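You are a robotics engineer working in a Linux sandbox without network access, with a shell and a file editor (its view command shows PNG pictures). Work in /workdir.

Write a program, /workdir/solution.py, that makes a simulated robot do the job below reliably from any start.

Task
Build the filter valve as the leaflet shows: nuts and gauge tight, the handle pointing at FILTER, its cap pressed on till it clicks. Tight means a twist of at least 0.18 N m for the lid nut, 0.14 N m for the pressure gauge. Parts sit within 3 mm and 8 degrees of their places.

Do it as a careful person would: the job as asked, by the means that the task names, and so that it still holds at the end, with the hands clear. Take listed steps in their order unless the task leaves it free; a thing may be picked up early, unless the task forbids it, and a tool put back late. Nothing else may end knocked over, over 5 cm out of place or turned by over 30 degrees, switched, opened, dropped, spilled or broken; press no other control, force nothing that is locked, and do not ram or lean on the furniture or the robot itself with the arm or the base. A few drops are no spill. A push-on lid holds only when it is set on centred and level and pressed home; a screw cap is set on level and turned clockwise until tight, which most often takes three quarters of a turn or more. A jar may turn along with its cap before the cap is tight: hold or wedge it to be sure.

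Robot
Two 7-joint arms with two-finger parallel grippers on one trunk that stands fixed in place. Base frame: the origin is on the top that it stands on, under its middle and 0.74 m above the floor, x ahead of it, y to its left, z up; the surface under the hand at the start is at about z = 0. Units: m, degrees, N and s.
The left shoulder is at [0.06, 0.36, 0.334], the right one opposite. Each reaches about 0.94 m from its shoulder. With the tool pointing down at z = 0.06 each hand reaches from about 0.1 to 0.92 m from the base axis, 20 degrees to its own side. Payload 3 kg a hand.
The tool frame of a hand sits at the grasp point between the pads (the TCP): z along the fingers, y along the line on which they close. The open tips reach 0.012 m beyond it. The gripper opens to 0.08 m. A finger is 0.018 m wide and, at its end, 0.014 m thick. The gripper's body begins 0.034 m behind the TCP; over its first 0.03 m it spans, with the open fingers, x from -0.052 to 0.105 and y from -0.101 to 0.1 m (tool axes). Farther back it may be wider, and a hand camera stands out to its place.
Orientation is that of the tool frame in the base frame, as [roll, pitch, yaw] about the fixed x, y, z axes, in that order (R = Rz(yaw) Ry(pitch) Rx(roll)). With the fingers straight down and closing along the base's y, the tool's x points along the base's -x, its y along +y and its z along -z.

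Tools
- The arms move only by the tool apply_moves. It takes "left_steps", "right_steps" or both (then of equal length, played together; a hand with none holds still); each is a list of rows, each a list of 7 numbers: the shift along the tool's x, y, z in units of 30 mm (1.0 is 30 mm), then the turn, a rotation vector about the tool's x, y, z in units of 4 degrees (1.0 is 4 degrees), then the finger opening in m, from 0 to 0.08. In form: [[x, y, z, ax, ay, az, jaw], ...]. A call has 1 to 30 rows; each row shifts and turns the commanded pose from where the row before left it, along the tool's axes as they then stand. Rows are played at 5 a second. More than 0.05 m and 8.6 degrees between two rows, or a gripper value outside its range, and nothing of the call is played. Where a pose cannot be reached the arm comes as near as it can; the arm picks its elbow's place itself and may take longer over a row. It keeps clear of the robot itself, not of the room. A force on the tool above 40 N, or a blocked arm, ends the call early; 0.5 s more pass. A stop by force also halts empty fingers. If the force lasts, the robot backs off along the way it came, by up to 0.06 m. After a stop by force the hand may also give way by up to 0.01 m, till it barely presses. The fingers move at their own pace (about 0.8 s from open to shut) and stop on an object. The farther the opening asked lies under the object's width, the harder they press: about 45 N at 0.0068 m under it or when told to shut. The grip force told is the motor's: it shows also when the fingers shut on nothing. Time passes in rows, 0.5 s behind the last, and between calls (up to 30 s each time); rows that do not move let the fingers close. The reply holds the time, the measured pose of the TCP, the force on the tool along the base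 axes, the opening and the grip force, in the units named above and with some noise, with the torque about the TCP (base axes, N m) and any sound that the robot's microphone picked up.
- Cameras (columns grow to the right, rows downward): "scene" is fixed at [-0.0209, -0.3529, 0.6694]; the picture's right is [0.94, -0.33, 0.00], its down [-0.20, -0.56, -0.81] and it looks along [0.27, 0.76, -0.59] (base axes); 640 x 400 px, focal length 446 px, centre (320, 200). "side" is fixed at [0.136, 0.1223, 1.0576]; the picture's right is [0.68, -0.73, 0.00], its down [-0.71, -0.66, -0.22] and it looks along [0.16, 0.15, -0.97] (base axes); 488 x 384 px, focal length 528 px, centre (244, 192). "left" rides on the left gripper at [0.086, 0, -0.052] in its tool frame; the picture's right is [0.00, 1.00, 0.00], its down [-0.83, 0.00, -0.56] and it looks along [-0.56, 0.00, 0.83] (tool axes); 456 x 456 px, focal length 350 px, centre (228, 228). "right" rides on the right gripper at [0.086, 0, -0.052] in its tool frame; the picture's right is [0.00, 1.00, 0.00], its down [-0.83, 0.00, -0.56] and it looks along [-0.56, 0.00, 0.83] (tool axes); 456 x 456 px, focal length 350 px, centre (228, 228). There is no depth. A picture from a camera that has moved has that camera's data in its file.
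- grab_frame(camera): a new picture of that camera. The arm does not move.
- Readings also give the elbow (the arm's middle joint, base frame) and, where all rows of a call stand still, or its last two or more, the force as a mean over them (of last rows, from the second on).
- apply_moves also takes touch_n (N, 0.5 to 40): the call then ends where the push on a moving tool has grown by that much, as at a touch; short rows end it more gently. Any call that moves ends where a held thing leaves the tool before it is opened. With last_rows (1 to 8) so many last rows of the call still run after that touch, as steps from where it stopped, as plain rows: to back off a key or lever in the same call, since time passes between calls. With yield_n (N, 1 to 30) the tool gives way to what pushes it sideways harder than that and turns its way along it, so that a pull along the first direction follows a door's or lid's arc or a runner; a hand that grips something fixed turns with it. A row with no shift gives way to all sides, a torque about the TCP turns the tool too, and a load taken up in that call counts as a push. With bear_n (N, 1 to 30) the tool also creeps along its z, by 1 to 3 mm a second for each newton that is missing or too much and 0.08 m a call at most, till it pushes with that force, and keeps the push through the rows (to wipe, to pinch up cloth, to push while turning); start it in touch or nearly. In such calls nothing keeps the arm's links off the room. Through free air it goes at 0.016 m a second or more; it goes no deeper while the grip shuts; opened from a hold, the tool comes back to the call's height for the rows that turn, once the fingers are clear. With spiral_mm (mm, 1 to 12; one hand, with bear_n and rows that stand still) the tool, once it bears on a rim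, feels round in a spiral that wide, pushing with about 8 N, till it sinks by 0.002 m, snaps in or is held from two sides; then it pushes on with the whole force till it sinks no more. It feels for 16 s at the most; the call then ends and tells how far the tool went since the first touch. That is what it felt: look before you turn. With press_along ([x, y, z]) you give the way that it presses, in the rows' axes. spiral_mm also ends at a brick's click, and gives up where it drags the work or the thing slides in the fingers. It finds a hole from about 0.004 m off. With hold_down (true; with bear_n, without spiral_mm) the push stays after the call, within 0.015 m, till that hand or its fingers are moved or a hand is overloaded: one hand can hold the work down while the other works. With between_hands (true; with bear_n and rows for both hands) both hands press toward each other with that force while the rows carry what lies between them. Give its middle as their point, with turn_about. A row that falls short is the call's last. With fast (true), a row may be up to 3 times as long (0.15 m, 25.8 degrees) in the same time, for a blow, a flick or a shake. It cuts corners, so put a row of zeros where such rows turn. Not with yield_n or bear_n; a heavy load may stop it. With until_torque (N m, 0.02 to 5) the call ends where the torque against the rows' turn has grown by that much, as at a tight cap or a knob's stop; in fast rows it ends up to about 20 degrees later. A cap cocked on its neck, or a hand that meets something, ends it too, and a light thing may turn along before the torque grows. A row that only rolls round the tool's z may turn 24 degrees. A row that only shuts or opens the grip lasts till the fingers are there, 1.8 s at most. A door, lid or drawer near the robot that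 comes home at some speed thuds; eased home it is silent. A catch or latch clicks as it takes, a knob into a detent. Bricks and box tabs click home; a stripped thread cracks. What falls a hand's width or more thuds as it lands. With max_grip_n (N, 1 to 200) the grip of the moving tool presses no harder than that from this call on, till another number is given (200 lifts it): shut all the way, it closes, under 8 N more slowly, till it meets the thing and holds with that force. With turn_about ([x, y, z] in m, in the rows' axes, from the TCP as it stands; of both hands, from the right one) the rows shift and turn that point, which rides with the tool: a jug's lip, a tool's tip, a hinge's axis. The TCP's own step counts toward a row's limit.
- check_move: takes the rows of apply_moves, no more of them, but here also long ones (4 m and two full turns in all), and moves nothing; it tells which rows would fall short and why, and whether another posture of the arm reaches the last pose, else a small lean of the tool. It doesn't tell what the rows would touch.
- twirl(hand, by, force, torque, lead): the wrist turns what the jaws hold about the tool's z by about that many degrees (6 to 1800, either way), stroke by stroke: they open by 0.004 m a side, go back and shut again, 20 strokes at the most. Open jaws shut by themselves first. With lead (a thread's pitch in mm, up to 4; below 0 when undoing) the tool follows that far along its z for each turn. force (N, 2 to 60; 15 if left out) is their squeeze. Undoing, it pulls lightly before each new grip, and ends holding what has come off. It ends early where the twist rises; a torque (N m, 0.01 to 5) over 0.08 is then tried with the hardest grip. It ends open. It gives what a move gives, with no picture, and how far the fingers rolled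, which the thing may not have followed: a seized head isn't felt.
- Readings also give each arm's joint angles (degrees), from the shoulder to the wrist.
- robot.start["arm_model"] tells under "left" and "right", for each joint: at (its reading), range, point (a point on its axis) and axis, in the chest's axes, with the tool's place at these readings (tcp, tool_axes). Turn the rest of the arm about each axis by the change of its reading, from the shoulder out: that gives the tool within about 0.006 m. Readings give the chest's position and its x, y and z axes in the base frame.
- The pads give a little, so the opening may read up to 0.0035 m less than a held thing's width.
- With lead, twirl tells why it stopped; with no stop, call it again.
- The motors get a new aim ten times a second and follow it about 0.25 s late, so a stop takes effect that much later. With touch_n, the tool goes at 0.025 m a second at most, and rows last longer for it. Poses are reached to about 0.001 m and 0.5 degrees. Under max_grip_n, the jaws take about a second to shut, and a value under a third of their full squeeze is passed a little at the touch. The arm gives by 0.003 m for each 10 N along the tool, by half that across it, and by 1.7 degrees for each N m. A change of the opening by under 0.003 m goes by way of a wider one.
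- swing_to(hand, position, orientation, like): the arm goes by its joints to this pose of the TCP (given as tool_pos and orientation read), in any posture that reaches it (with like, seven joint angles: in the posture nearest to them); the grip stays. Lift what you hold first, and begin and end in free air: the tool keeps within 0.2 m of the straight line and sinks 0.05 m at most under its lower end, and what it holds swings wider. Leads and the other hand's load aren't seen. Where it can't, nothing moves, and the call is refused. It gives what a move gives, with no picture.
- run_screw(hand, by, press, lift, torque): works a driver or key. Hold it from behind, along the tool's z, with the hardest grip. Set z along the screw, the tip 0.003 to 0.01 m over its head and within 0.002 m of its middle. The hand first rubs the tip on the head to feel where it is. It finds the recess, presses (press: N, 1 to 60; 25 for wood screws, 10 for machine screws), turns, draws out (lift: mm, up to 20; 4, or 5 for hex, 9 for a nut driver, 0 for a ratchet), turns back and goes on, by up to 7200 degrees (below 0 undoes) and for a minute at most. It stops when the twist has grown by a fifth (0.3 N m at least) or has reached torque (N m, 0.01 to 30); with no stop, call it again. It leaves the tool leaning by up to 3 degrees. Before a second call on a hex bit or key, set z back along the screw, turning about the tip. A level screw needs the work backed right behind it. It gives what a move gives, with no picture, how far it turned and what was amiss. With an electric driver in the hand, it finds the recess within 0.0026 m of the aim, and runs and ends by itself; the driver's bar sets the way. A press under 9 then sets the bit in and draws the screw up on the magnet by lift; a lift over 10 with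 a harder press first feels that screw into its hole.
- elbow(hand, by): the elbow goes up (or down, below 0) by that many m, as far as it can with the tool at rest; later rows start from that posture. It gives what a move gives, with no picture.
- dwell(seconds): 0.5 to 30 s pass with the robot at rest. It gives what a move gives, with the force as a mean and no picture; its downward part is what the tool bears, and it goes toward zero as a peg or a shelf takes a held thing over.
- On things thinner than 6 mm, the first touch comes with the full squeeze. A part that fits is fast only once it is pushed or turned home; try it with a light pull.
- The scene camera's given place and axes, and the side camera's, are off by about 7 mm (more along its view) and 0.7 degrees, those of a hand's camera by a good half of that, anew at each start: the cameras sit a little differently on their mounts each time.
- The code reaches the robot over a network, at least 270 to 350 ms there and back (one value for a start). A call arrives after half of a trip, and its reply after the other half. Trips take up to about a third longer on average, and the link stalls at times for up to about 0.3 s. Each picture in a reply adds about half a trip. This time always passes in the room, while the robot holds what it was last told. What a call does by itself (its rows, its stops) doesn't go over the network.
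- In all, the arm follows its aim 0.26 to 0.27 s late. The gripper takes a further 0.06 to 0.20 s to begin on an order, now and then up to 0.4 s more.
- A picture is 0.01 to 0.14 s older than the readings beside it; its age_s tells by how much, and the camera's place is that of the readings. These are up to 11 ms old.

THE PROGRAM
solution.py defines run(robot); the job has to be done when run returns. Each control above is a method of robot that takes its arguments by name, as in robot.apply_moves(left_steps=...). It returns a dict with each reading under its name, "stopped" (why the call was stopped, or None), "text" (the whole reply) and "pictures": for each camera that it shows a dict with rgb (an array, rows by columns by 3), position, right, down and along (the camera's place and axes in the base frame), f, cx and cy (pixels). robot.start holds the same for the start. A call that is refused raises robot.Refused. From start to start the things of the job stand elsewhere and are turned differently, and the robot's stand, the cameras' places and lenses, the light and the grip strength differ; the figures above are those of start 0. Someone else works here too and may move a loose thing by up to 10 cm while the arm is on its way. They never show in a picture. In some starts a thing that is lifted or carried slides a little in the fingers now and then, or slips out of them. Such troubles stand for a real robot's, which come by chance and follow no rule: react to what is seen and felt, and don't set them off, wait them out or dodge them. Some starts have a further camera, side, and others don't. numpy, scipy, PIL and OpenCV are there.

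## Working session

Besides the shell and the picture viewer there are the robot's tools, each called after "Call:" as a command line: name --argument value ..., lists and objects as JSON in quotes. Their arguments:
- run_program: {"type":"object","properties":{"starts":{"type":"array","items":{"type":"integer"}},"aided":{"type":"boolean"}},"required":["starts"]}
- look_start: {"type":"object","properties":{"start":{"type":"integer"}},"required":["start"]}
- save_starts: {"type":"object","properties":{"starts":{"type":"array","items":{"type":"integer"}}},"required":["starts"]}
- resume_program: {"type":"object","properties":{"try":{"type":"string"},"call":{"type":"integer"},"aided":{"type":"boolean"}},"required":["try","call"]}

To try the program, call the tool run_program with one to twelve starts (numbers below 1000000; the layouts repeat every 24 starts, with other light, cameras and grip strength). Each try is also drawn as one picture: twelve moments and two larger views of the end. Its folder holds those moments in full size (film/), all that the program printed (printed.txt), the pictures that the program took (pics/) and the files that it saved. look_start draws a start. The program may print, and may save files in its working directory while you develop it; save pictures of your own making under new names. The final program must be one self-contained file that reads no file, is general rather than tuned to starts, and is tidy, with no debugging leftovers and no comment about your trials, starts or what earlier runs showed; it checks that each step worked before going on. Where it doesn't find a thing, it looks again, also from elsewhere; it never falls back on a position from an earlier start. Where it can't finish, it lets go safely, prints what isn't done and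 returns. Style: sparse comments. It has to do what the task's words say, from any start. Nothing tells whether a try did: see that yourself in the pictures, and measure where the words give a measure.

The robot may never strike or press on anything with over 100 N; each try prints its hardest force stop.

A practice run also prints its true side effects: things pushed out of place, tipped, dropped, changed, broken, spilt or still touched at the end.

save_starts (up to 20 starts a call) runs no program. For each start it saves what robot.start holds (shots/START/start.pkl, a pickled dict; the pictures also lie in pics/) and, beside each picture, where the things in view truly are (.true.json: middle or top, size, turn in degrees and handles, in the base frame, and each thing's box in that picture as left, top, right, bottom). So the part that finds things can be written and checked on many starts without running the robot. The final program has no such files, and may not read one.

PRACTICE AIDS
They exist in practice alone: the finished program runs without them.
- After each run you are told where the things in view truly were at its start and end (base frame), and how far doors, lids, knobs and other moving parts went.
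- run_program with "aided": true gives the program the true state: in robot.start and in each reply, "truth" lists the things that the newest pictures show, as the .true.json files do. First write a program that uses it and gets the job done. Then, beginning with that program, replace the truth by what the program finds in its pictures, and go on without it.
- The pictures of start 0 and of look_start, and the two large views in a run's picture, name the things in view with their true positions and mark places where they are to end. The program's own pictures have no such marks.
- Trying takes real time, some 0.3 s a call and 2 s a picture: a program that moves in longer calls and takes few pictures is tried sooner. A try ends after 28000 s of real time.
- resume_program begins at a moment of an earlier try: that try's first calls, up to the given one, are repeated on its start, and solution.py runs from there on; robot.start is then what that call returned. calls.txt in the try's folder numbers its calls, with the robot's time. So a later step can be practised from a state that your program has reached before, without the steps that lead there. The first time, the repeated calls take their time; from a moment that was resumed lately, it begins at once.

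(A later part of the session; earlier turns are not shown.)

```bash
cd /workdir; cat src/30_vision.py src/35_find.py
```

```text
# ---------------------------------------------------------------- measuring in pictures

CAMERA_AT = np.array([0.0866, 0.0, -0.0524])
CAMERA_ALONG = np.array([-0.562, 0.0, 0.827])


def ramp(value, zero, one):
    return np.clip((value - zero) / (one - zero), 0, 1)


class Shot:
    """A picture of the hand camera; `mount` is the shared correction of its given place (mm, degrees)."""

    def __init__(self, picture, mount, gap):
        self.rgb, self.mount, self.gap = np.asarray(picture["rgb"]), mount, gap
        self.image = cv2.GaussianBlur((self.rgb / 255.0).astype(np.float32) ** 0.7, (0, 0), 0.7)
        self.f, self.centre = picture["f"], np.array([picture["cx"], picture["cy"]]) - 0.5
        u, _, vt = np.linalg.svd(np.array([picture["right"], picture["down"], picture["along"]], float).T)
        self.given = np.array(picture["position"], float), u @ vt
        right = np.array([0.0, 1.0, 0.0])
        axes = self.given[1] @ np.array([right, np.cross(CAMERA_ALONG, right), CAMERA_ALONG])
        self.tool = self.given[0] - axes @ CAMERA_AT, axes

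    def camera(self):
        eye, axes = self.given
        return eye + axes @ self.mount[:3] / 1000, axes @ from_rotvec(self.mount[3:])

    def project(self, points):
        eye, axes = self.camera()
        seen = (points - eye) @ axes
        return seen[..., :2] / np.maximum(seen[..., 2:], 1e-3) * self.f + self.centre

    def on_level(self, pixels, z):
        eye, axes = self.camera()
        xy = (np.asarray(pixels, float) - self.centre) / self.f
        rays = np.concatenate([xy, np.ones(xy.shape[:-1] + (1,))], -1) @ axes.T
        return eye + rays * ((z - eye[2]) / np.minimum(rays[..., 2], -1e-3))[..., None]

    def sample(self, pixels, image=None):
        pixels = np.asarray(pixels, np.float32)
        return cv2.remap(self.image if image is None else image, pixels[..., 0], pixels[..., 1],
                         cv2.INTER_LINEAR, borderMode=cv2.BORDER_REPLICATE)

    @cached_property
    def colours(self):
        """How much each pixel is of each colour, judged against the mat round it."""
        log = np.log(cv2.GaussianBlur(self.rgb.astype(np.float32), (0, 0), 0.7) + 6)
        green, warm, light = log[..., 1] - (log[..., 0] + log[..., 2]) / 2, log[..., 0] - log[..., 2], log.mean(2)
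        sure = (green > 0.07) & (abs(warm - 0.05) < 0.3)
        if sure.sum() > 2000:
            green, warm = green - np.median(green[sure]) + 0.125, warm - np.median(warm[sure])
        plain = ramp(abs(warm), 0.3, 0.17)
        mat, grey = plain * ramp(green, 0.055, 0.095), plain * ramp(green, 0.095, 0.055)
        light -= ndimage.uniform_filter(light * mat, 101) / (ndimage.uniform_filter(mat, 101) + 1e-4)
        found = {"white": plain * ramp(green, 0.12, 0.08) * ramp(light, 0.15, 0.35), "dark": grey * ramp(light, 0.4, 0.2),
                 "red": ramp(warm, 0.25, 0.45) * ramp(green, 0.05, -0.04), "blue": ramp(warm, -0.25, -0.45),
                 "yellow": ramp(warm, 0.3, 0.5) * ramp(green, 0.04, 0.11), "brass": ramp(warm, 0.05, 0.25),
                 "mat": mat * ramp(light, 0.45, 0.3), "grey": ramp(green, 0.11, 0.06) * ramp(light, -0.3, 0.0) * plain}
        found["dull"] = np.maximum(plain * ramp(light, 0.4, 0.2), ramp(light, -0.2, -0.5))
        found["other"] = plain * np.maximum(grey, ramp(abs(light), 0.15, 0.4))
        return found

    @cached_property
    def open_view(self):
        """A picture that is 1 where the table can be seen past the fingers."""
        pixels = np.stack(np.meshgrid(*map(np.arange, self.rgb.shape[1::-1])), -1)
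        return self.shows(self.on_level(pixels.reshape(-1, 2), 0.0)).reshape(pixels.shape[:2]).astype(np.float32)

    def shows(self, points, others=()):
        """Which points lie in the picture and behind neither a finger nor one of the other parts."""
        pixels = self.project(points)
        clear = ((pixels > 5) & (pixels < np.array(self.rgb.shape[1::-1]) - 6)).all(-1)
        eye = self.camera()[0]
        origin, axes = self.tool
        start, run = (eye - origin) @ axes, (points - eye) @ axes + 1e-12
        for side in (-1, 1):
            for half, inner, outer, back, front in ((0.0105, -0.0005, 0.017, -0.013, 0.0135),
                                                    (0.0125, 0.003, 0.032, -0.05, -0.008)):
                corners = np.array([[-half, side * (self.gap / 2 + inner), back],
                                    [half, side * (self.gap / 2 + outer), front]])
                cuts = (corners[:, None] - start) / run
                clear &= cuts.min(0).max(-1) > np.minimum(cuts.max(0).min(-1), 1.0)
        for other in others:
            clear &= ~hidden((points - other.p) @ other.R, (eye - other.p) @ other.R, other.shape.solids, 0.002)
        return clear


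def hidden(points, eye, solids, grow):
    """Whether the line of sight to each point passes through an upright cylinder."""
    run = (eye - points)[:, None]
    off = points[:, None, :2] - solids[:, :2]
    a, b = (run[..., :2] ** 2).sum(-1) + 1e-12, (off * run[..., :2]).sum(-1)
    root = b * b - a * ((off ** 2).sum(-1) - (solids[:, 2] + grow) ** 2)
    half = np.sqrt(np.maximum(root, 0))
    low, high = [(z - points[:, None, 2]) / run[..., 2] for z in (solids[:, 3] - grow, solids[:, 4] + grow)]
    enter = np.maximum(np.maximum((-b - half) / a, np.minimum(low, high)), 0)
    return ((root > 0) & (enter < np.minimum((-b + half) / a, np.maximum(low, high)))).any(1)


def visible_edges(shot, part, others=()):
    """The part's edge points in view (own frame), their pixels and the edges' normals in the picture."""
    eye = (shot.camera()[0] - part.p) @ part.R
    points, tangents = part.shape.edges(eye)
    keep = ~hidden(points, eye, part.shape.opaque, -0.0007) & shot.shows(part.p + points @ part.R.T, others)
    points, tangents = points[keep], tangents[keep]
    pixels = shot.project(part.p + points @ part.R.T)
    along = shot.project(part.p + (points + 1e-4 * tangents) @ part.R.T) - pixels
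    return points, pixels, along[:, ::-1] * [1, -1] / (np.linalg.norm(along, axis=1, keepdims=True) + 1e-12)


def find_edges(shot, pixels, normals, reach):
    """Offset and strength of the likeliest edge within `reach` pixels along each normal."""
    steps = np.arange(-reach - 1, reach + 1.01, 0.25)
    profile = shot.sample(pixels[:, None] + normals[:, None] * steps[:, None])
    slope = np.linalg.norm(profile[:, 4:] - profile[:, :-4], axis=2)
    slope = ndimage.gaussian_filter1d(slope, 1.0, axis=1, mode="nearest")
    steps = steps[3:-3]
    before, middle, after = slope[:, :-2], slope[:, 1:-1], slope[:, 2:]
    peaks = np.where((middle >= after) & (middle > before), middle, 0)
    best = np.arange(len(pixels)), np.argmax(peaks * np.exp(-0.5 * (steps / reach) ** 2), 1)
    bend = np.minimum(before[best] - 2 * middle[best] + after[best], -1e-9)
    return steps[best[1]] + np.clip(0.125 * (before[best] - after[best]) / bend, -0.25, 0.25), peaks[best]


def square(span, step, axes=np.eye(3)[:2]):
    ticks = np.arange(-int(span / step), int(span / step) + 1) * step
    return np.stack(np.meshgrid(ticks, ticks), -1).reshape(-1, 2) @ axes


def search(shot, part, shifts, turns=(np.eye(3),), others=(), pivot=0.0):
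    """Shift the part, and turn it about a point of its axis, to where its edges best match the picture."""
    p, R = part.p, part.R
    step = np.linalg.norm(shifts[1] - shifts[0]) * shot.f / np.linalg.norm(shot.given[0] - p)
    soft = cv2.GaussianBlur(shot.image, (0, 0), max(0.5, 0.4 * step))
    best = (-1.0, p, R)
    for change in turns:
        part.R = R @ change
        part.p = p + pivot * (R - part.R)[:, 2]
        points, _, normals = visible_edges(shot, part, others)
        if len(points) < 12:
            continue
        thin = slice(None, None, 1 + len(points) // 260)
        pixels = shot.project(part.p + shifts[:, None] + points[thin] @ part.R.T)
        across, along = (np.linalg.norm(shot.sample(pixels + way, soft) - shot.sample(pixels - way, soft), axis=2)
                         for way in (normals[thin], normals[thin, ::-1] * [1, -1]))
        score = np.sqrt(np.clip(across - 1.5 * along, 0, 0.25)).mean(1)
        if score.max() > best[0]:
            best = (score.max(), part.p + shifts[score.argmax()], part.R)
    _, part.p, part.R = best


def fit(shots, part, free, others=(), reaches=(3, 2, 1.5, 1.2), frame=None, calibrate=False):
    """Refine the part's pose on its edges. `free` lists shifts (0-2) and turns (3-5) along `frame`'s axes.

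    Returns the share of edge points that lie on an edge in the pictures."""
    frame = np.eye(3) if frame is None else frame
    free, mount = list(free), shots[0].mount
    p, R, first_mount = part.p, part.R, mount.copy()

    def place(x):
        change = np.zeros(6)
        change[free] = x[:len(free)]
        part.p, part.R = p + frame @ change[:3] / 1000, from_rotvec(frame @ change[3:]) @ R
        if calibrate:
            mount[:] = first_mount + x[len(free):]

    def misses(x):
        place(x)
        return np.concatenate([((shot.project(part.p + points @ part.R.T) - goals) * normals).sum(1)
                               for shot, points, goals, normals in marks])

    x = np.zeros(len(free) + 6 * calibrate)
    for reach in reaches:
        marks, strengths = [], []
        for shot in shots:
            points, pixels, normals = visible_edges(shot, part, others)
            if len(points):
                offsets, strength = find_edges(shot, pixels, normals, reach)
                marks.append((shot, points, pixels + normals * offsets[:, None], normals))
                strengths.append(strength)
        if sum(map(len, strengths)) < 12:
            return 0.0
        trust = np.clip((np.concatenate(strengths) - 0.012) / 0.035, 0, 1)
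        miss = misses(x)
        J = np.stack([(misses(x + 0.01 * e) - miss) / 0.01 for e in np.eye(len(x))], 1)
        move = np.zeros(len(x))
        for _ in range(5):
            weight = trust / (1 + ((miss + J @ move) / (reach / 3)) ** 2)
            move = -np.linalg.solve(J.T @ (weight[:, None] * J) + 0.05 * np.eye(len(x)), J.T @ (weight * miss))
        x += move
        miss = misses(x)
    return float(np.mean((abs(miss) < 0.9) * trust))


def fit_mount(shots, body):
    """Find the camera's true place on the hand, and the body's pose, from several views of the body."""
    mount, p, R, points = shots[0].mount, body.p, body.R, body.shape.points[::6]

    def misses(x):
        body.p, body.R, mount[:] = p + [x[0] / 1000, x[1] / 1000, 0], turn(2, x[2]) @ R, x[3:]
        off = np.array([shot.project(body.p + points @ body.R.T) for shot in shots]) - goals
        return np.r_[off.ravel(), mount / [4, 4, 4, 0.4, 0.4, 0.4]]

    goals = []
    for shot in shots:
        seen = Part("body", p, heading(R[:, 0]))
        search(shot, seen, np.vstack([square(0.021, 0.0015) + [0, 0, z] for z in (0, -0.007, 0.007)]), turn(2, [-2, 0, 2]))
        fit([shot], seen, [0, 1, 2, 5], reaches=(4, 3, 2, 1.5))
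        goals.append(shot.project(seen.p + points @ seen.R.T))
    misses(optimize.least_squares(misses, np.r_[0, 0, 0, mount], loss="soft_l1").x)
    return fit(shots, body, body.freedom, calibrate=True, reaches=(4, 3, 2, 1.5, 1.2, 1.2))


# ---------------------------------------------------------------- finding things

COUNTS = {"body": 1, "lid": 1, "rotor": 1, "gasket": 1, "handle": 1, "gauge": 1, "collar": 1, "seat": 2, "cap": 1,
          "nut": 4, "spring": 1}

# Rings round a part's axis (radii and height in mm) and the colour that each has from above.
LOOKS = {
    "body": [("dark", 0, 58, 55), ("mat", 115, 125, 55)],
    "lid": [("dark", 0, 58, 14), ("mat", 66, 76, 14)],
    "rotor": [("white", 18, 48, 8), ("mat", 56, 66, 8)],
    "gasket": [("red", 48.5, 52, 5), ("mat", 58, 66, 5)],
    "handle": [("blue", 10.5, 13.5, 18), ("dull", 0, 4, 18), ("mat", 22, 32, 18)],
    "gauge": [("white", 0, 8, 30), ("white", 8, 17, 30), ("mat", 27, 35, 30)],
    "collar": [("white", 11, 19, 8), ("dull", 0, 5, 8), ("mat", 25, 31, 8)],
    "seat": [("yellow", 11, 15.5, 8), ("dull", 0, 5, 8), ("mat", 21, 27, 8)],
    "cap": [("red", 0, 10, 11), ("mat", 17, 24, 11)],
    "nut": [("grey", 7.5, 10.5, 16), ("brass", 0, 5.5, 16), ("mat", 18, 25, 16)],
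    "spring": [("other", 10, 15, 12), ("dull", 0, 8, 12), ("mat", 21, 27, 12)],
}


def likely_places(shot, kind, step=0.002):
    """Places where the picture has the part's colours, with a score from 0 to 1."""
    ticks = np.arange(-0.3, 0.3, step)
    plane = np.stack(np.meshgrid(ticks, ticks, [0.0]), -1)[:, :, 0] + shot.on_level(shot.centre, 0.0)
    score = 1.0
    for colour, inner, outer, z in LOOKS[kind]:
        pixels = shot.project(plane + [0, 0, z / 1000])
        seen = shot.sample(pixels, shot.open_view)
        reach = np.arange(-outer // 2, outer // 2 + 2) * step * 1000
        radius = np.hypot(*np.meshgrid(reach[abs(reach) <= outer], reach[abs(reach) <= outer]))
        band = ((radius >= inner) & (radius <= outer)).astype(np.float32)
        share, part = (cv2.filter2D(m, -1, band / band.sum()) for m in (seen, seen * shot.sample(pixels, shot.colours[colour])))
        score = score * part / np.maximum(share, 0.6 if colour == "mat" else 0.9)
    peaks = (score > 0.2) & (score == ndimage.maximum_filter(score, 15))
    return sorted(zip(score[peaks], plane[peaks]), key=lambda peak: -peak[0])


def settle(shot, part, span, others=()):
    """Match a part of any turn near its supposed place; returns the quality of the fit."""
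    if part.kind != "handle":
        search(shot, part, square(span, max(0.001, span / 30)), others=others)
        fit([shot], part, [0, 1], others)
    if part.kind in PERIODS:
        turns = np.arange(0, PERIODS[part.kind], 30 if part.kind == "spring" else 2.5)
        solids = part.shape.solids
        tops = (solids[:, None, [0, 1, 4]] + 0.7 * solids[:, None, 2:3] * unit(np.arange(0, 360, 45))).reshape(-1, 3)
        tops = part.p + tops @ (part.R @ turn(2, turns)).transpose(0, 2, 1)
        bare = np.where(shot.shows(tops.reshape(-1, 3)).reshape(len(turns), -1),
                        shot.sample(shot.project(tops), shot.colours["mat"]), 0.1).mean(1)
        turns = turns[bare < bare.min() + 0.04] if part.kind in ("body", "lid", "handle") else turns
        search(shot, part, square(span if part.kind == "handle" else 0.0015, 0.0015), turn(2, turns), others)
    return fit([shot], part, part.freedom, others)


def sightings(shot, kinds):
    """Parts that a picture from above seems to show, each with a score from its colours and its edges."""
    found = []
    for kind in kinds:
        for score, place in likely_places(shot, kind)[:COUNTS[kind] + 2]:
            part = Part(kind, place)
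            part.score = score * settle(shot, part, 0.014 if kind in ("body", "lid") else 0.003)
            found.append(part)
    return found


def choose(candidates, wanted, chosen=()):
    """Add the best candidates of each kind that do not overlap what is already chosen."""
    chosen = list(chosen)
    for part in sorted(candidates, key=lambda part: -part.score):
        taken = np.vstack([c.cylinders() for c in chosen] + [np.zeros((0, 5))])
        free = np.linalg.norm(taken[:, :2] - part.p[:2], axis=1) > taken[:, 2] + 0.6 * part.shape.solids[0, 2]
        if free.all() and part.score > 0.25 and sum(c.kind == part.kind for c in chosen) < wanted[part.kind]:
            chosen.append(part)
    return chosen


def obstacle_heights(shots, parts, grid, cell):
    """Heights of whatever else stands on the table: the leaflet slopes away, the rest is taken as upright."""
    def seen(colour):
        return np.max([shot.sample(shot.project(grid), shot.open_view * cv2.blur(shot.colours[colour], (5, 5)))
                       for shot in shots], axis=0)

    def patches(colour, size):
        return ndimage.binary_dilation(ndimage.binary_opening(seen(colour) > 0.6, np.ones((size, size))), np.ones((11, 5)))

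    free = (seen("mat") > 0.5) | (grid[..., 0] < 0.2)
    for x, y, r, _, top in (cylinder for part in parts for cylinder in part.cylinders()):
        free |= np.hypot(grid[..., 0] - x, grid[..., 1] - y) < r + 0.006 + 0.2 * top
    taken = ndimage.binary_opening(~free, np.ones((2, 2)))
    along = grid[..., 0] - np.maximum.accumulate(np.where(taken, -1.0, grid[..., 0]), axis=0)
    bulk = ndimage.maximum_filter(ndimage.distance_transform_edt(taken) * cell, 13)
    leaflet = patches("grey", 2) & ~patches("brass", 7)
    upright = np.where(bulk < 0.04, 1.5 * bulk + 0.01, 0.125 * ~leaflet)
    return np.where(taken, np.clip(np.maximum(1.4 * along, upright), 0, 0.27), 0)
```

```bash
cd /workdir; cat src/40_arm.py src/50_look.py
```

```text
# ---------------------------------------------------------------- room and motion

def box_points(x, y, z, spacing=0.011):
    """Points on the sides and the front face of a box in the tool frame."""
    grid = np.meshgrid(*[np.linspace(a, b, int(np.ceil(abs(b - a) / s)) + 1)
                         for (a, b), s in zip((x, y, z), (spacing, spacing, 2 * spacing))])
    points = np.stack(grid, -1).reshape(-1, 3)
    return points[np.isin(points[:, 0], x) | np.isin(points[:, 1], y) | (points[:, 2] == max(z))]


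PALM = np.vstack([box_points((-0.031, 0.031), (-0.101, 0.101), (-0.078, -0.034)),
                  box_points((-0.052, -0.04), (-0.019, 0.019), (-0.08, -0.04)),
                  box_points((0.072, 0.107), (-0.015, 0.015), (-0.07, -0.036))])


def finger_points(gap):
    tip = box_points((-0.009, 0.009), (gap / 2, gap / 2 + 0.014), (-0.008, 0.012), 0.009)
    shank = box_points((-0.011, 0.011), (gap / 2 + 0.01, gap / 2 + 0.026), (-0.034, -0.02))
    one = np.vstack([tip, shank])
    return np.vstack([one, one * [1, -1, 1]])


def distance(points, solids, limit):
    """How far the points lie from the nearest of some upright cylinders, up to `limit`."""
    gap, low, high = np.full(len(points), limit, np.float32), points.min(0) - limit, points.max(0) + limit
    for x, y, r, z0, z1 in solids.tolist():
        if low[0] - r < x < high[0] + r and low[1] - r < y < high[1] + r and z1 > low[2] and z0 < high[2]:
            out, up = np.hypot(points[:, 0] - x, points[:, 1] - y) - r, np.maximum(points[:, 2] - z1, z0 - points[:, 2])
            gap = np.minimum(gap, np.where((out > 0) & (up > 0), np.hypot(out, up), np.maximum(out, up)))
    return gap


class Room:
    """What the arm has to keep clear of: the parts, and a height map of everything else on the table."""

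    CELL = 0.008
    LOW, HIGH = np.array([-0.2, -0.6, 0.0]), np.array([0.88, 1.1, 0.4])
    # The trunk, which leans back, and the stands of the arms, as upright cylinders.
    ROBOT = np.array([(x, 0, 0.04, -1, 0.11) for x in (-0.05, 0, 0.035)]
                     + [(-0.03 * k, 0, 0.025, -1, 0.16 + 0.15 * k) for k in range(7)]
                     + [(x, y, r, -1, top) for y in (-0.36, 0.36)
                        for x, r, top in ((0.072, 0.091, 0.093), (0.072, 0.075, 0.3), (-0.03, 0.075, 0.1))])

    def __init__(self):
        self.parts = []
        ticks = [np.arange(a, b, self.CELL) for a, b in zip(self.LOW, self.HIGH)]
        self.grid = np.stack(np.meshgrid(*ticks[:2], [0.0], indexing="ij"), -1)[:, :, 0]
        self.levels = ticks[2]
        self.set_heights(np.where(self.grid[..., 0] > 0.5, 0.27, 0.12))

    def set_heights(self, heights):
        solid = (heights[..., None] > 0) & (self.levels <= heights[..., None])
        self.field = ((ndimage.distance_transform_edt(~solid) - ndimage.distance_transform_edt(solid))
                      * self.CELL - self.CELL / 2).astype(np.float32)

    def clearance(self, points, skip=(), limit=0.15):
        """Distance of each point from the nearest obstacle other than the table."""
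        flat = points.reshape(-1, 3).astype(np.float32)
        gap = ndimage.map_coordinates(self.field, (flat - self.LOW).T / self.CELL, order=1, mode="nearest")
        gap = np.minimum(gap + np.maximum(flat[:, 2] - self.HIGH[2], 0), distance(flat, self.ROBOT, limit))
        low, high = flat.min(0) - limit - 0.16, flat.max(0) + limit + 0.16
        for part in self.parts:
            if part not in skip and (low < part.p).all() and (part.p < high).all():
                local = (flat - part.p.astype(np.float32)) @ part.R.astype(np.float32)
                gap = np.minimum(gap, distance(local, part.shape.solids, limit))
        return gap.reshape(points.shape[:-1])


class Trouble(Exception):
    """A step did not work as it should."""


class OutOfReach(Trouble):
    pass


class Missing(Trouble):
    pass


class BodyMoved(Trouble):
    pass


class Misplaced(Trouble):
    """A loose part is not where or how it was thought to lie."""

    def __init__(self, part, message):
        super().__init__(message)
        self.part = part


# The arm swings to the first of the poses and goes through the others by rows.
Option = namedtuple("Option", "poses cost detail", defaults=[0.0, None])


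class Journey:
    """Finds postures to swing through on the way to a goal, clear of the room and with the hand about upright."""

    def __init__(self, arm, goal, need):
        self.arm, self.kin, self.need = arm, arm.kin, need
        self.ends = np.array([arm.q, goal])
        self.places, (self.own, self.room) = arm.kin.tool(self.ends)[0], arm.gaps(self.ends)

    def margins(self, q):
        """How much more clearance than needed the postures have; near the ends of the way less is needed."""
        own, room = self.arm.gaps(q)
        away = np.linalg.norm(self.kin.tool(q)[0][..., None, :] - self.places, axis=-1)
        need = (np.minimum(self.room - 0.004, 0.8 * self.room) + 0.25 * away).min(-1).clip(max=self.need)
        return np.stack([own - min(0.015, self.own.min() - 0.003), room - need], -1)

    def clear(self, a, b):
        q = np.linspace(a, b, int(abs(b - a).max() / 3) + 3)
        return self.margins(q).min() > 0 and self.kin.tool(q)[1][:, 2, 2].max() < -0.6

    def length(self, a, b):
        return max(abs(b - a)[:6].max(), 0.4 * abs(b - a)[6], 200 * np.linalg.norm(np.subtract(*self.kin.tool([a, b])[0])))

    def branch(self, tree, toward, count):
        """A new leaf: straight above the root at first, later a random one that tends up and to the other end."""
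        if count < 3:
            p, R = self.kin.tool(tree[0][0])
            return tree[0] + [self.kin.follow(tree[0], p + [0, 0, 0.06 * (count + 1)], R)[0][0]]
        dice = self.arm.dice
        stem = tree[dice.integers(len(tree))]
        leaves = stem[-1] + dice.normal(size=(max(4, 400 // count), 7)) * dice.uniform(6, 30)
        p, R = self.kin.tool(leaves)
        merit = (np.minimum(p[:, 2], 0.26) - 0.4 * R[:, 2, 2] - np.linalg.norm(leaves - toward, axis=1) / 1000
                 - (self.kin.slack(leaves).min(1) < 4))
        return stem + [leaves[merit.argmax()]]

    def explore(self):
        if self.clear(*self.ends):
            return list(self.ends)
        trees = [[[end]] for end in self.ends]
        for count in range(500):
            side = count % 2
            new = self.branch(trees[side], self.ends[1 - side], count // 2)
            if self.kin.slack(new[-1]).min() < 3 or not self.clear(*new[-2:]):
                continue
            trees[side].append(new)
            for near in sorted(trees[1 - side], key=lambda way: np.linalg.norm(way[-1] - new[-1]))[:3]:
                if self.clear(new[-1], near[-1]):
                    return self.shorten(near + new[::-1] if side else new + near[::-1])
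        return None

    def shorten(self, way, longest=np.inf):
        short = [way[0]]
        while len(way) > 1:
            way = way[next(k for k in range(len(way) - 1, 0, -1)
                           if k == 1 or (self.length(way[0], way[k]) < longest and self.clear(way[0], way[k]))):]
            short.append(way[0])
        return short

    def faults(self, q):
        p, R = self.kin.tool(q)
        height = p[..., 2] + R[..., 2, :] @ self.arm.load.mean(0)
        return np.concatenate([40 * (R @ self.arm.upward)[..., :2], 70 * (height[..., None] - 0.07),
                               1200 * np.minimum(self.margins(q) - 0.014, 0), 2 * np.minimum(self.kin.slack(q) - 7, 0)], -1)

    def level_out(self, way):
        """Bend a way toward carrying the load upright and low."""
        q = np.vstack([np.linspace(a, b, int(self.length(a, b) / 8) + 2)[:-1] for a, b in zip(way, way[1:])] + [way[-1]])
        spring = np.kron(np.diff(np.eye(len(q)), 1, axis=0), np.diag([0.6] * 6 + [0.25]))
        for damping in np.linspace(0.2, 2, 10 if len(q) > 2 else 0):
            f = self.faults(q[1:-1, None] + 0.5 * np.eye(8, 7, -1))
            J = np.vstack([linalg.block_diag(*((f[:, 1:] - f[:, :1]) / 0.5).transpose(0, 2, 1)), spring[:, 7:-7]])
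            step = np.linalg.solve(J.T @ J + damping * np.eye(J.shape[1]), J.T @ np.r_[f[:, 0].ravel(), spring @ q.ravel()])
            q[1:-1] -= step.reshape(-1, 7) / max(1, abs(step).max() / 5)
        return list(q)

    def way(self):
        best = way = self.explore()
        if way and len(self.arm.load):
            self.need *= 0.75
            for _ in range(5):
                way = self.level_out(way)
                if all(self.clear(a, b) for a, b in zip(way, way[1:])):
                    best = self.shorten(way, 26)
                way = self.shorten(way, 15)
        return best


class Arm:
    def __init__(self, robot, hand, state, room):
        self.robot, self.hand, self.state, self.room = robot, hand, state, room
        self.kin = Kinematics(robot.start, hand)
        self.aim, self.jaw = self.pose, 0.08
        self.mount = np.zeros(6)
        self.other = None
        self.load, self.upward = np.zeros((0, 3)), None
        self.target, self.tried, self.heard = self.q, [], False
        self.dice = np.random.default_rng(0)

    def read(self, name):
        return np.array(self.state[f"{self.hand}_{name}"], float)

    @property
    def pose(self):
        return self.read("tool_pos"), Rotation.from_euler("xyz", self.read("orientation"), degrees=True).as_matrix()

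    @property
    def q(self):
        return self.read("joint angles")

    @property
    def gap(self):
        return float(self.read("finger_gap"))

    def call(self, control, **arguments):
        try:
            reply = getattr(self.robot, control)(**arguments)
        except self.robot.Refused as refusal:
            raise OutOfReach("the robot refused a move") from refusal
        self.state.update(reply)
        self.heard |= any(sound in str(reply.get("heard")) for sound in ("snap", "click"))
        return reply

    def shot(self):
        picture = self.robot.grab_frame(camera=self.hand)["pictures"][self.hand]
        return Shot(picture, self.mount, self.gap)

    def rows(self, stops):
        """Rows through the given (place, axes, opening) stops, from the commanded pose on."""
        rows, (p0, R0) = [], self.aim
        for p, R, jaw in stops:
            rows.append([*(R0.T @ (p - p0) / 0.03).tolist(), *(rotvec(R0.T @ R) / 4).tolist(), float(jaw)])
            p0, R0 = p, R
        return {f"{self.hand}_steps": rows}

    def play(self, stops, **guards):
        """Play the stops; returns why the call was stopped, if it was."""
        for first in range(0, len(stops), 30):
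            batch, start = stops[first:first + 30], self.aim
            stopped = self.call("apply_moves", **self.rows(batch), **guards)["stopped"]
            self.aim, self.jaw = batch[-1][:2], batch[-1][2]
            if stopped or guards.keys() & {"bear_n", "yield_n"}:
                self.aim = self.pose
                if "yield_n" not in guards and all(np.linalg.norm(rotvec(start[1].T @ stop[1])) < 0.1 for stop in batch):
                    self.aim = self.aim[0], start[1]
            if stopped:
                return stopped
        return None

    def path(self, p, R=None, step=0.02, jaw=None, ease=True, start=None):
        """Stops along a straight line that slow down toward its end."""
        p0, R0 = start or self.aim
        p, R = np.asarray(p, float), R0 if R is None else R
        twist = rotvec(R0.T @ R)
        count = max(np.linalg.norm(p - p0) / step, np.linalg.norm(twist) / 7, 1)
        if ease and np.linalg.norm(p - p0) > 0.004:
            shares = np.sin(np.linspace(0, np.pi / 2, int(np.ceil(1.6 * count)) + 3)[1:])
        else:
            shares = np.linspace(0, 1, int(np.ceil(count - 1e-6)) + 1)[1:]
        return [(p0 + s * (p - p0), R0 @ from_rotvec(s * twist), self.jaw if jaw is None else jaw) for s in shares]

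    def line(self, p, R=None, step=0.02, jaw=None, ease=True, **guards):
        return self.play(self.path(p, R, step, jaw, ease), **guards)

    def move(self, *way, **settings):
        """A line that nothing should stop."""
        if self.line(*way, **settings):
            raise Trouble("the arm was stopped on its way")

    def draw_back(self, distance, step=0.012):
        p, R = self.aim
        self.move(p - distance * R[:, 2], step=step)

    def grip(self, jaw, force=200):
        return self.play([(*self.aim, jaw)] * 2, max_grip_n=force)

    def can_follow(self, *poses):
        reply = self.robot.check_move(**self.rows([(p, R, self.jaw) for p, R in poses]))
        return "fall short" not in reply["text"]

    def gaps(self, q, hand=True):
        """Clearance of postures from the robot itself and from the room."""
        balls = self.kin.balls(q)
        own = np.minimum(ball_gap(balls, balls, LIMB, TRUNK) - 0.038,
                         ball_gap(balls, self.other.kin.balls(self.other.q), ~TRUNK) - 0.015)
        links = (BALL_LINK > 2) & ((BALL_LINK < 7) | (BALL_AT[:, 2] < -0.11))
        points, radii = balls[..., links, :], BALL_RADIUS[links]
        if hand:
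            p, R = self.kin.tool(q)
            carried = np.vstack([PALM[::5], finger_points(self.gap)[::4], self.load])
            points = np.concatenate([points, p[..., None, :] + carried @ np.swapaxes(R, -1, -2)], -2)
            radii = np.r_[radii, np.zeros(len(carried))]
        return own, (np.minimum(self.room.clearance(points), points[..., 2]) - radii).min(-1)

    def swing(self, start, goal, longest=60.0):
        """Swing from posture to posture in legs, short enough to keep the arm on the checked way."""
        span = abs(goal - start)[:6].max()
        if span <= longest:
            p, R = self.kin.tool(goal)
            try:
                reply = self.call("swing_to", hand=self.hand, position=p.tolist(), like=goal.tolist(),
                                  orientation=Rotation.from_matrix(R).as_euler("xyz", degrees=True).tolist())
                self.aim = self.pose if reply["stopped"] else (p, R)
                if reply["stopped"]:
                    raise Trouble("the arm was stopped on its way")
                return True
            except OutOfReach:
                if span < 5:
                    return False
        stops = np.linspace(start, goal, max(2, int(np.ceil(span / longest))) + 1)
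        return all(self.swing(a, b) for a, b in zip(stops, stops[1:]))

    def travel(self, goal):
        way = Journey(self, goal, 0.04).way() or Journey(self, goal, 0.018).way()
        return way is not None and all(self.swing(a, b) for a, b in zip(way, way[1:]))

    def plans(self, options, opening, skip=(), floor=0.0008):
        """Rank the options, each with the postures in which the arm could begin it."""
        places, axes = (np.array([[pose[k] for pose in option.poses] for option in options]) for k in (0, 1))
        hand = np.vstack([PALM, finger_points(opening)])
        wanted = np.r_[np.full(len(PALM), 0.016), np.full(len(hand) - len(PALM), 0.008)]
        points = places[:, :, None] + hand @ np.swapaxes(axes, -1, -2)
        spare = np.where(points[..., 2] < floor, -9, self.room.clearance(points, skip, 0.016) / wanted).min((1, 2))
        costs = np.array([option.cost for option in options]) + 3 * (1 - spare) ** 2 + 4 * (spare < 0.25)
        found, tried = [], 0
        for k in np.argsort(costs):
            if tried >= 24 or (tried >= 6 and costs[k] > min(f[0] for f in found) + 0.5):
                break
            first = self.kin.postures(places[k, 0], axes[k, 0]) if spare[k] > 0.05 else []
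            if not len(first):
                continue
            chain, good = [first], True
            for p, R in options[k].poses[1:]:
                q, arrived = self.kin.follow(chain[-1], p, R)
                chain, good = chain + [q], good & arrived
            chain = np.array(chain)
            own, room = self.gaps(chain, hand=False)
            slack = self.kin.slack(chain).min((0, 2))
            good &= (slack > 3) & (own[0] > 0.012) & (own.min(0) > 0.001) & (room.min(0) > 0.01)
            cost = (costs[k] + 1.5 * np.clip(1 - slack / 20, 0, 1) ** 2 + 1.5 * np.clip(1 - own.min(0) / 0.04, 0, 1) ** 2
                    + 2 * np.clip(1 - room.min(0) / 0.06, 0, 1) ** 2 + np.linalg.norm(chain[:2] - first, axis=2).max(0) / 80
                    + np.linalg.norm((first - self.q) * [1, 1, 1, 1, 1, 1, 0.4], axis=1) / 500
                    + (first[:, 1] / 110) ** 4 + 0.5 * (first[:, 2] / 120) ** 2
                    + sum(abs(first - q).max(1) < 30 for q in self.tried))
            chosen = []
            for i in np.flatnonzero(good)[np.argsort(cost[good])]:
                if len(chosen) < 3 and all(abs(first[i] - first[j]).max() > 40 for j in chosen):
                    chosen.append(i)
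                    found.append((cost[i], options[k], first[i]))
            tried += bool(chosen)
        return sorted(found, key=lambda f: f[0])

    def approach(self, options, opening, **limits):
        """Go to the first pose of the best option that the arm can carry out, and return that option."""
        for _, option, posture in self.plans(options, opening, **limits)[:14] if options else ():
            self.target = posture
            if self.travel(posture):
                self.aim = option.poses[0]
                if len(option.poses) == 1 or self.can_follow(*option.poses[1:]):
                    return option
        raise OutOfReach("no way for the arm to get there")


def descent(p, R, back):
    return [(p - back * R[:, 2], R), (p, R)]
# ---------------------------------------------------------------- keeping track of the table

LOOKOUTS = np.array([(0.12, 0.7), (0.4, 0.72), (0.42, 0.42), (0.42, 0.12), (0.4, -0.18), (0.16, -0.14), (0.17, 0.12)])
SECOND_LOOKOUTS = np.array([(0.3, -0.35), (0.3, -0.05), (0.5, 0.27), (0.3, 0.27), (0.3, 0.56), (0.5, 0.57),
                            (0.3, 0.9), (0.0, 0.6)])
ALL_YAWS = np.arange(0, 360, 10)


class Lookout:
    def __init__(self, robot):
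        state = dict(robot.start)
        self.room = Room()
        self.arm, self.helper = (Arm(robot, hand, state, self.room) for hand in ("left", "right"))
        self.arm.other, self.helper.other = self.helper, self.arm
        self.body, self.middle, self.fitted = None, None, {}
        self.held = self.hold = self.width = self.sure = self.looks = None
        self.last_seen = {}

    def loose(self, kind=None):
        return [part for part in self.room.parts if part is not self.body and kind in (None, part.kind)]

    def wanted(self):
        """How many parts of each kind should still be lying on the table."""
        used = [kind for kind, _ in self.fitted.values()] + ["body"] + ([self.held.kind] if self.held else [])
        return {kind: count - used.count(kind) for kind, count in COUNTS.items()}

    def view(self, target, distance, yaws, leans):
        """Take a picture of a place from the handiest of the given directions."""
        options = [Option([(target - R @ (CAMERA_AT + distance * CAMERA_ALONG), R)], 0.4 * rank)
                   for rank, lean in enumerate(leans) for R in tool_axes(yaws, lean)]
        self.arm.approach(options, self.arm.gap, floor=0.03)
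        self.arm.move(*self.arm.aim)
        return self.arm.shot()

    def overviews(self, places, height=0.43):
        for x, y in places:
            try:
                yield self.view(np.array([x, y, 0.0]), height, ALL_YAWS[::2], (-34, -24, -14))
            except OutOfReach:
                continue

    def map_obstacles(self, shots):
        self.room.set_heights(obstacle_heights(shots, self.room.parts, self.room.grid, self.room.CELL))

    def survey(self):
        """Find the body, calibrate the hand camera on it, then find the other parts and the obstacles."""
        shots, seen = [], []
        for places in (LOOKOUTS, SECOND_LOOKOUTS):
            new = list(self.overviews(places))
            shots, seen = shots + new, seen + [part for shot in new for part in sightings(shot, ("body", "lid"))]
            self.map_obstacles(shots)
            if any(self.calibrate(part) for part in choose(seen, {"body": 2, "lid": 1}) if part.kind == "body"):
                break
        else:
            raise Trouble("the valve body was not found")
        self.room.parts, self.middle = [self.body], self.body.p
        self.take_stock(shots)
        ends = [end(self.room.parts, key=lambda part: part.p[1]).p[:2] for end in (min, max)]
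        new = list(self.overviews([xy for xy in ends if not LOOKOUTS[:, 1].min() - 0.05 < xy[1] < LOOKOUTS[:, 1].max() + 0.05]))
        self.take_stock(new)
        self.map_obstacles(shots + new)

    def calibrate(self, body):
        """Correct the hand camera's given place from several views of the body; tells whether they fit."""
        shots = []
        for yaw, lean, distance, aside in ((180, -34, 0.26, 0), (180, 0, 0.21, 0.05), (270, 0, 0.21, -0.05),
                                           (0, 0, 0.21, 0.05), (90, 0, 0.21, -0.05)):
            yaws = yaw + np.arange(-30, 31, 15) if shots else ALL_YAWS[::2]
            try:
                shots.append(self.view(body.at(z=60) + aside * unit(yaw + 90), distance, yaws, (lean, lean - 10)))
            except OutOfReach:
                continue
            if len(shots) == 1:
                settle(shots[0], body, 0.11)
        quality = len(shots) > 2 and fit_mount(shots, body)
        note("calibrated", self.arm.mount, body.p, body.yaw, quality)
        if quality > 0.62:
            self.body = body
            return True
        self.arm.mount[:] = 0
        return False

    def take_stock(self, shots):
        """Bring the list of loose parts up to date; those far from the rest are likely a neighbour's."""
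        wanted, seen = self.wanted(), []
        for shot in shots:
            for part in self.loose():
                if shot.shows(part.p + part.shape.radius * unit(ALL_YAWS[::4]), [self.body]).all():
                    part.score = min(part.score, 0.3)
            seen += sightings(shot, [kind for kind in wanted if wanted[kind]])
        for part in seen:
            part.score /= 1 + (np.linalg.norm(part.p - self.middle) / 0.7) ** 8
        self.room.parts = choose(self.loose() + seen, wanted, [self.body])

    def find_missing(self, needed=None):
        """Find again whatever has been lost sight of, and a part that is needed now."""
        for kind in COUNTS:
            if kind == "body" and kind in self.last_seen:
                self.find_body()
            elif kind in (needed, *self.last_seen) and len(self.loose(kind)) < self.wanted()[kind]:
                self.find(kind, self.last_seen.get(kind, []))
            self.last_seen.pop(kind, None)

    def find(self, kind, last_seen):
        """Look for a missing part round where it was last seen, then over the whole table."""
        near = [p[:2] + offset for offset in ((0, 0), (0.06, 0.1), (-0.06, -0.1)) for p in last_seen]
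        for shot in self.overviews(near + [*LOOKOUTS, *SECOND_LOOKOUTS]):
            self.take_stock([shot])
            note("looked for", kind, [(p.p[:2].round(3).tolist(), round(p.score, 2)) for p in self.loose(kind)])
            if len(self.loose(kind)) == self.wanted()[kind]:
                return
        raise Missing(f"the {kind} was not found")

    def find_body(self):
        place = self.body.p, self.body.R
        for shot in self.overviews([place[0][:2] + offset for offset in ((0, 0), (0, 0.08), (0, -0.08), (-0.08, 0))], 0.4):
            quality = settle(shot, self.body, 0.12, [self.held_at(shot.tool)] if self.held else [])
            note("looked for the body", self.body.p, self.body.yaw, quality)
            if quality > 0.45:
                return
            self.body.p, self.body.R = place
        raise Missing("the valve body was not found")

    def held_at(self, tool):
        """The held part, set to where the hand has it at this pose."""
        p, R = tool
        self.held.p, self.held.R = p + R @ self.hold[0], R @ self.hold[1]
        return self.held

    def measure_body(self, shot):
        """Match the body near where it was, and farther off if that does not fit well."""
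        body, others = self.body, [self.held_at(shot.tool)] if self.held else []
        place, best = (body.p, body.R), (0.0, body.p, body.R)
        for span, step, swing in ((0.003, 0.001, 2), (0.015, 0.0015, 16)):
            body.p, body.R = place
            search(shot, body, square(span, step), turn(2, np.arange(-swing, swing + 1, 1000 * step)), others)
            best = max(best, (fit([shot], body, body.freedom, others), body.p, body.R), key=lambda match: match[0])
            if best[0] > 0.62:
                break
        quality, body.p, body.R = best
        note("body", (body.p - place[0])[:2] * 1000, wrap(body.yaw - heading(place[1][:, 0])), quality)
        if quality < (0.33 if np.linalg.norm(body.p - place[0]) < 0.003 else 0.42):
            body.p, body.R = place
            raise BodyMoved("the body is not where it was")

    def record(self, name, kind=None, at=None):
        """Enter a part as fitted to the body, or with no `kind` strike it out."""
        self.fitted.pop(name, None)
        if kind:
            self.fitted[name] = kind, at
        self.body.shape = Assembly(self.fitted.values())

    def seen_on_body(self, shot, kind, at):
        """The height (mm) and turn at which a part shows on its place of the body, and the quality of that match."""
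        part = Part(kind, (0, 0), self.body.yaw)
        part.p = self.body.at(*at)
        turns = {"spring": np.arange(0, 360, 30), "handle": np.arange(-20, 21, 1)}.get(kind, [0])
        search(shot, part, np.arange(-8, 8.1, 0.5)[:, None] * [0, 0, 0.001], turn(2, turns))
        quality = fit([shot], part, [2, 5] if kind in PERIODS else [2])
        note("seen", kind, "at", 1000 * part.p[2], "for", float(at[2]), wrap(part.yaw - self.body.yaw), quality)
        return 1000 * part.p[2], wrap(part.yaw - self.body.yaw), quality

    def confirm(self, name, shot=None, leeway=None):
        """See that a fitted part is in its place, from further sides if need be; returns its height and turn."""
        kind, at = self.fitted[name]
        leeway = leeway or {"spring": 8, "seat": 4.5, "rotor": 3}.get(kind, 2.2)
        for aside in (0, 120, 120):
            if shot is None:
                yaws = heading(self.arm.pose[1][:, 0]) + aside + np.arange(-60, 61, 20)
                shot = self.view(self.body.at(*at), 0.19, yaws, (-10, -25))
            self.measure_body(shot)
            height, twist, quality = self.seen_on_body(shot, kind, at)
            if quality > 0.27 and abs(height - at[2]) < leeway:
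                return height, twist
            shot = None
        self.record(name)
        self.last_seen[kind] = [self.body.at(*at)]
        raise Trouble(f"the {kind} is not in its place")
```

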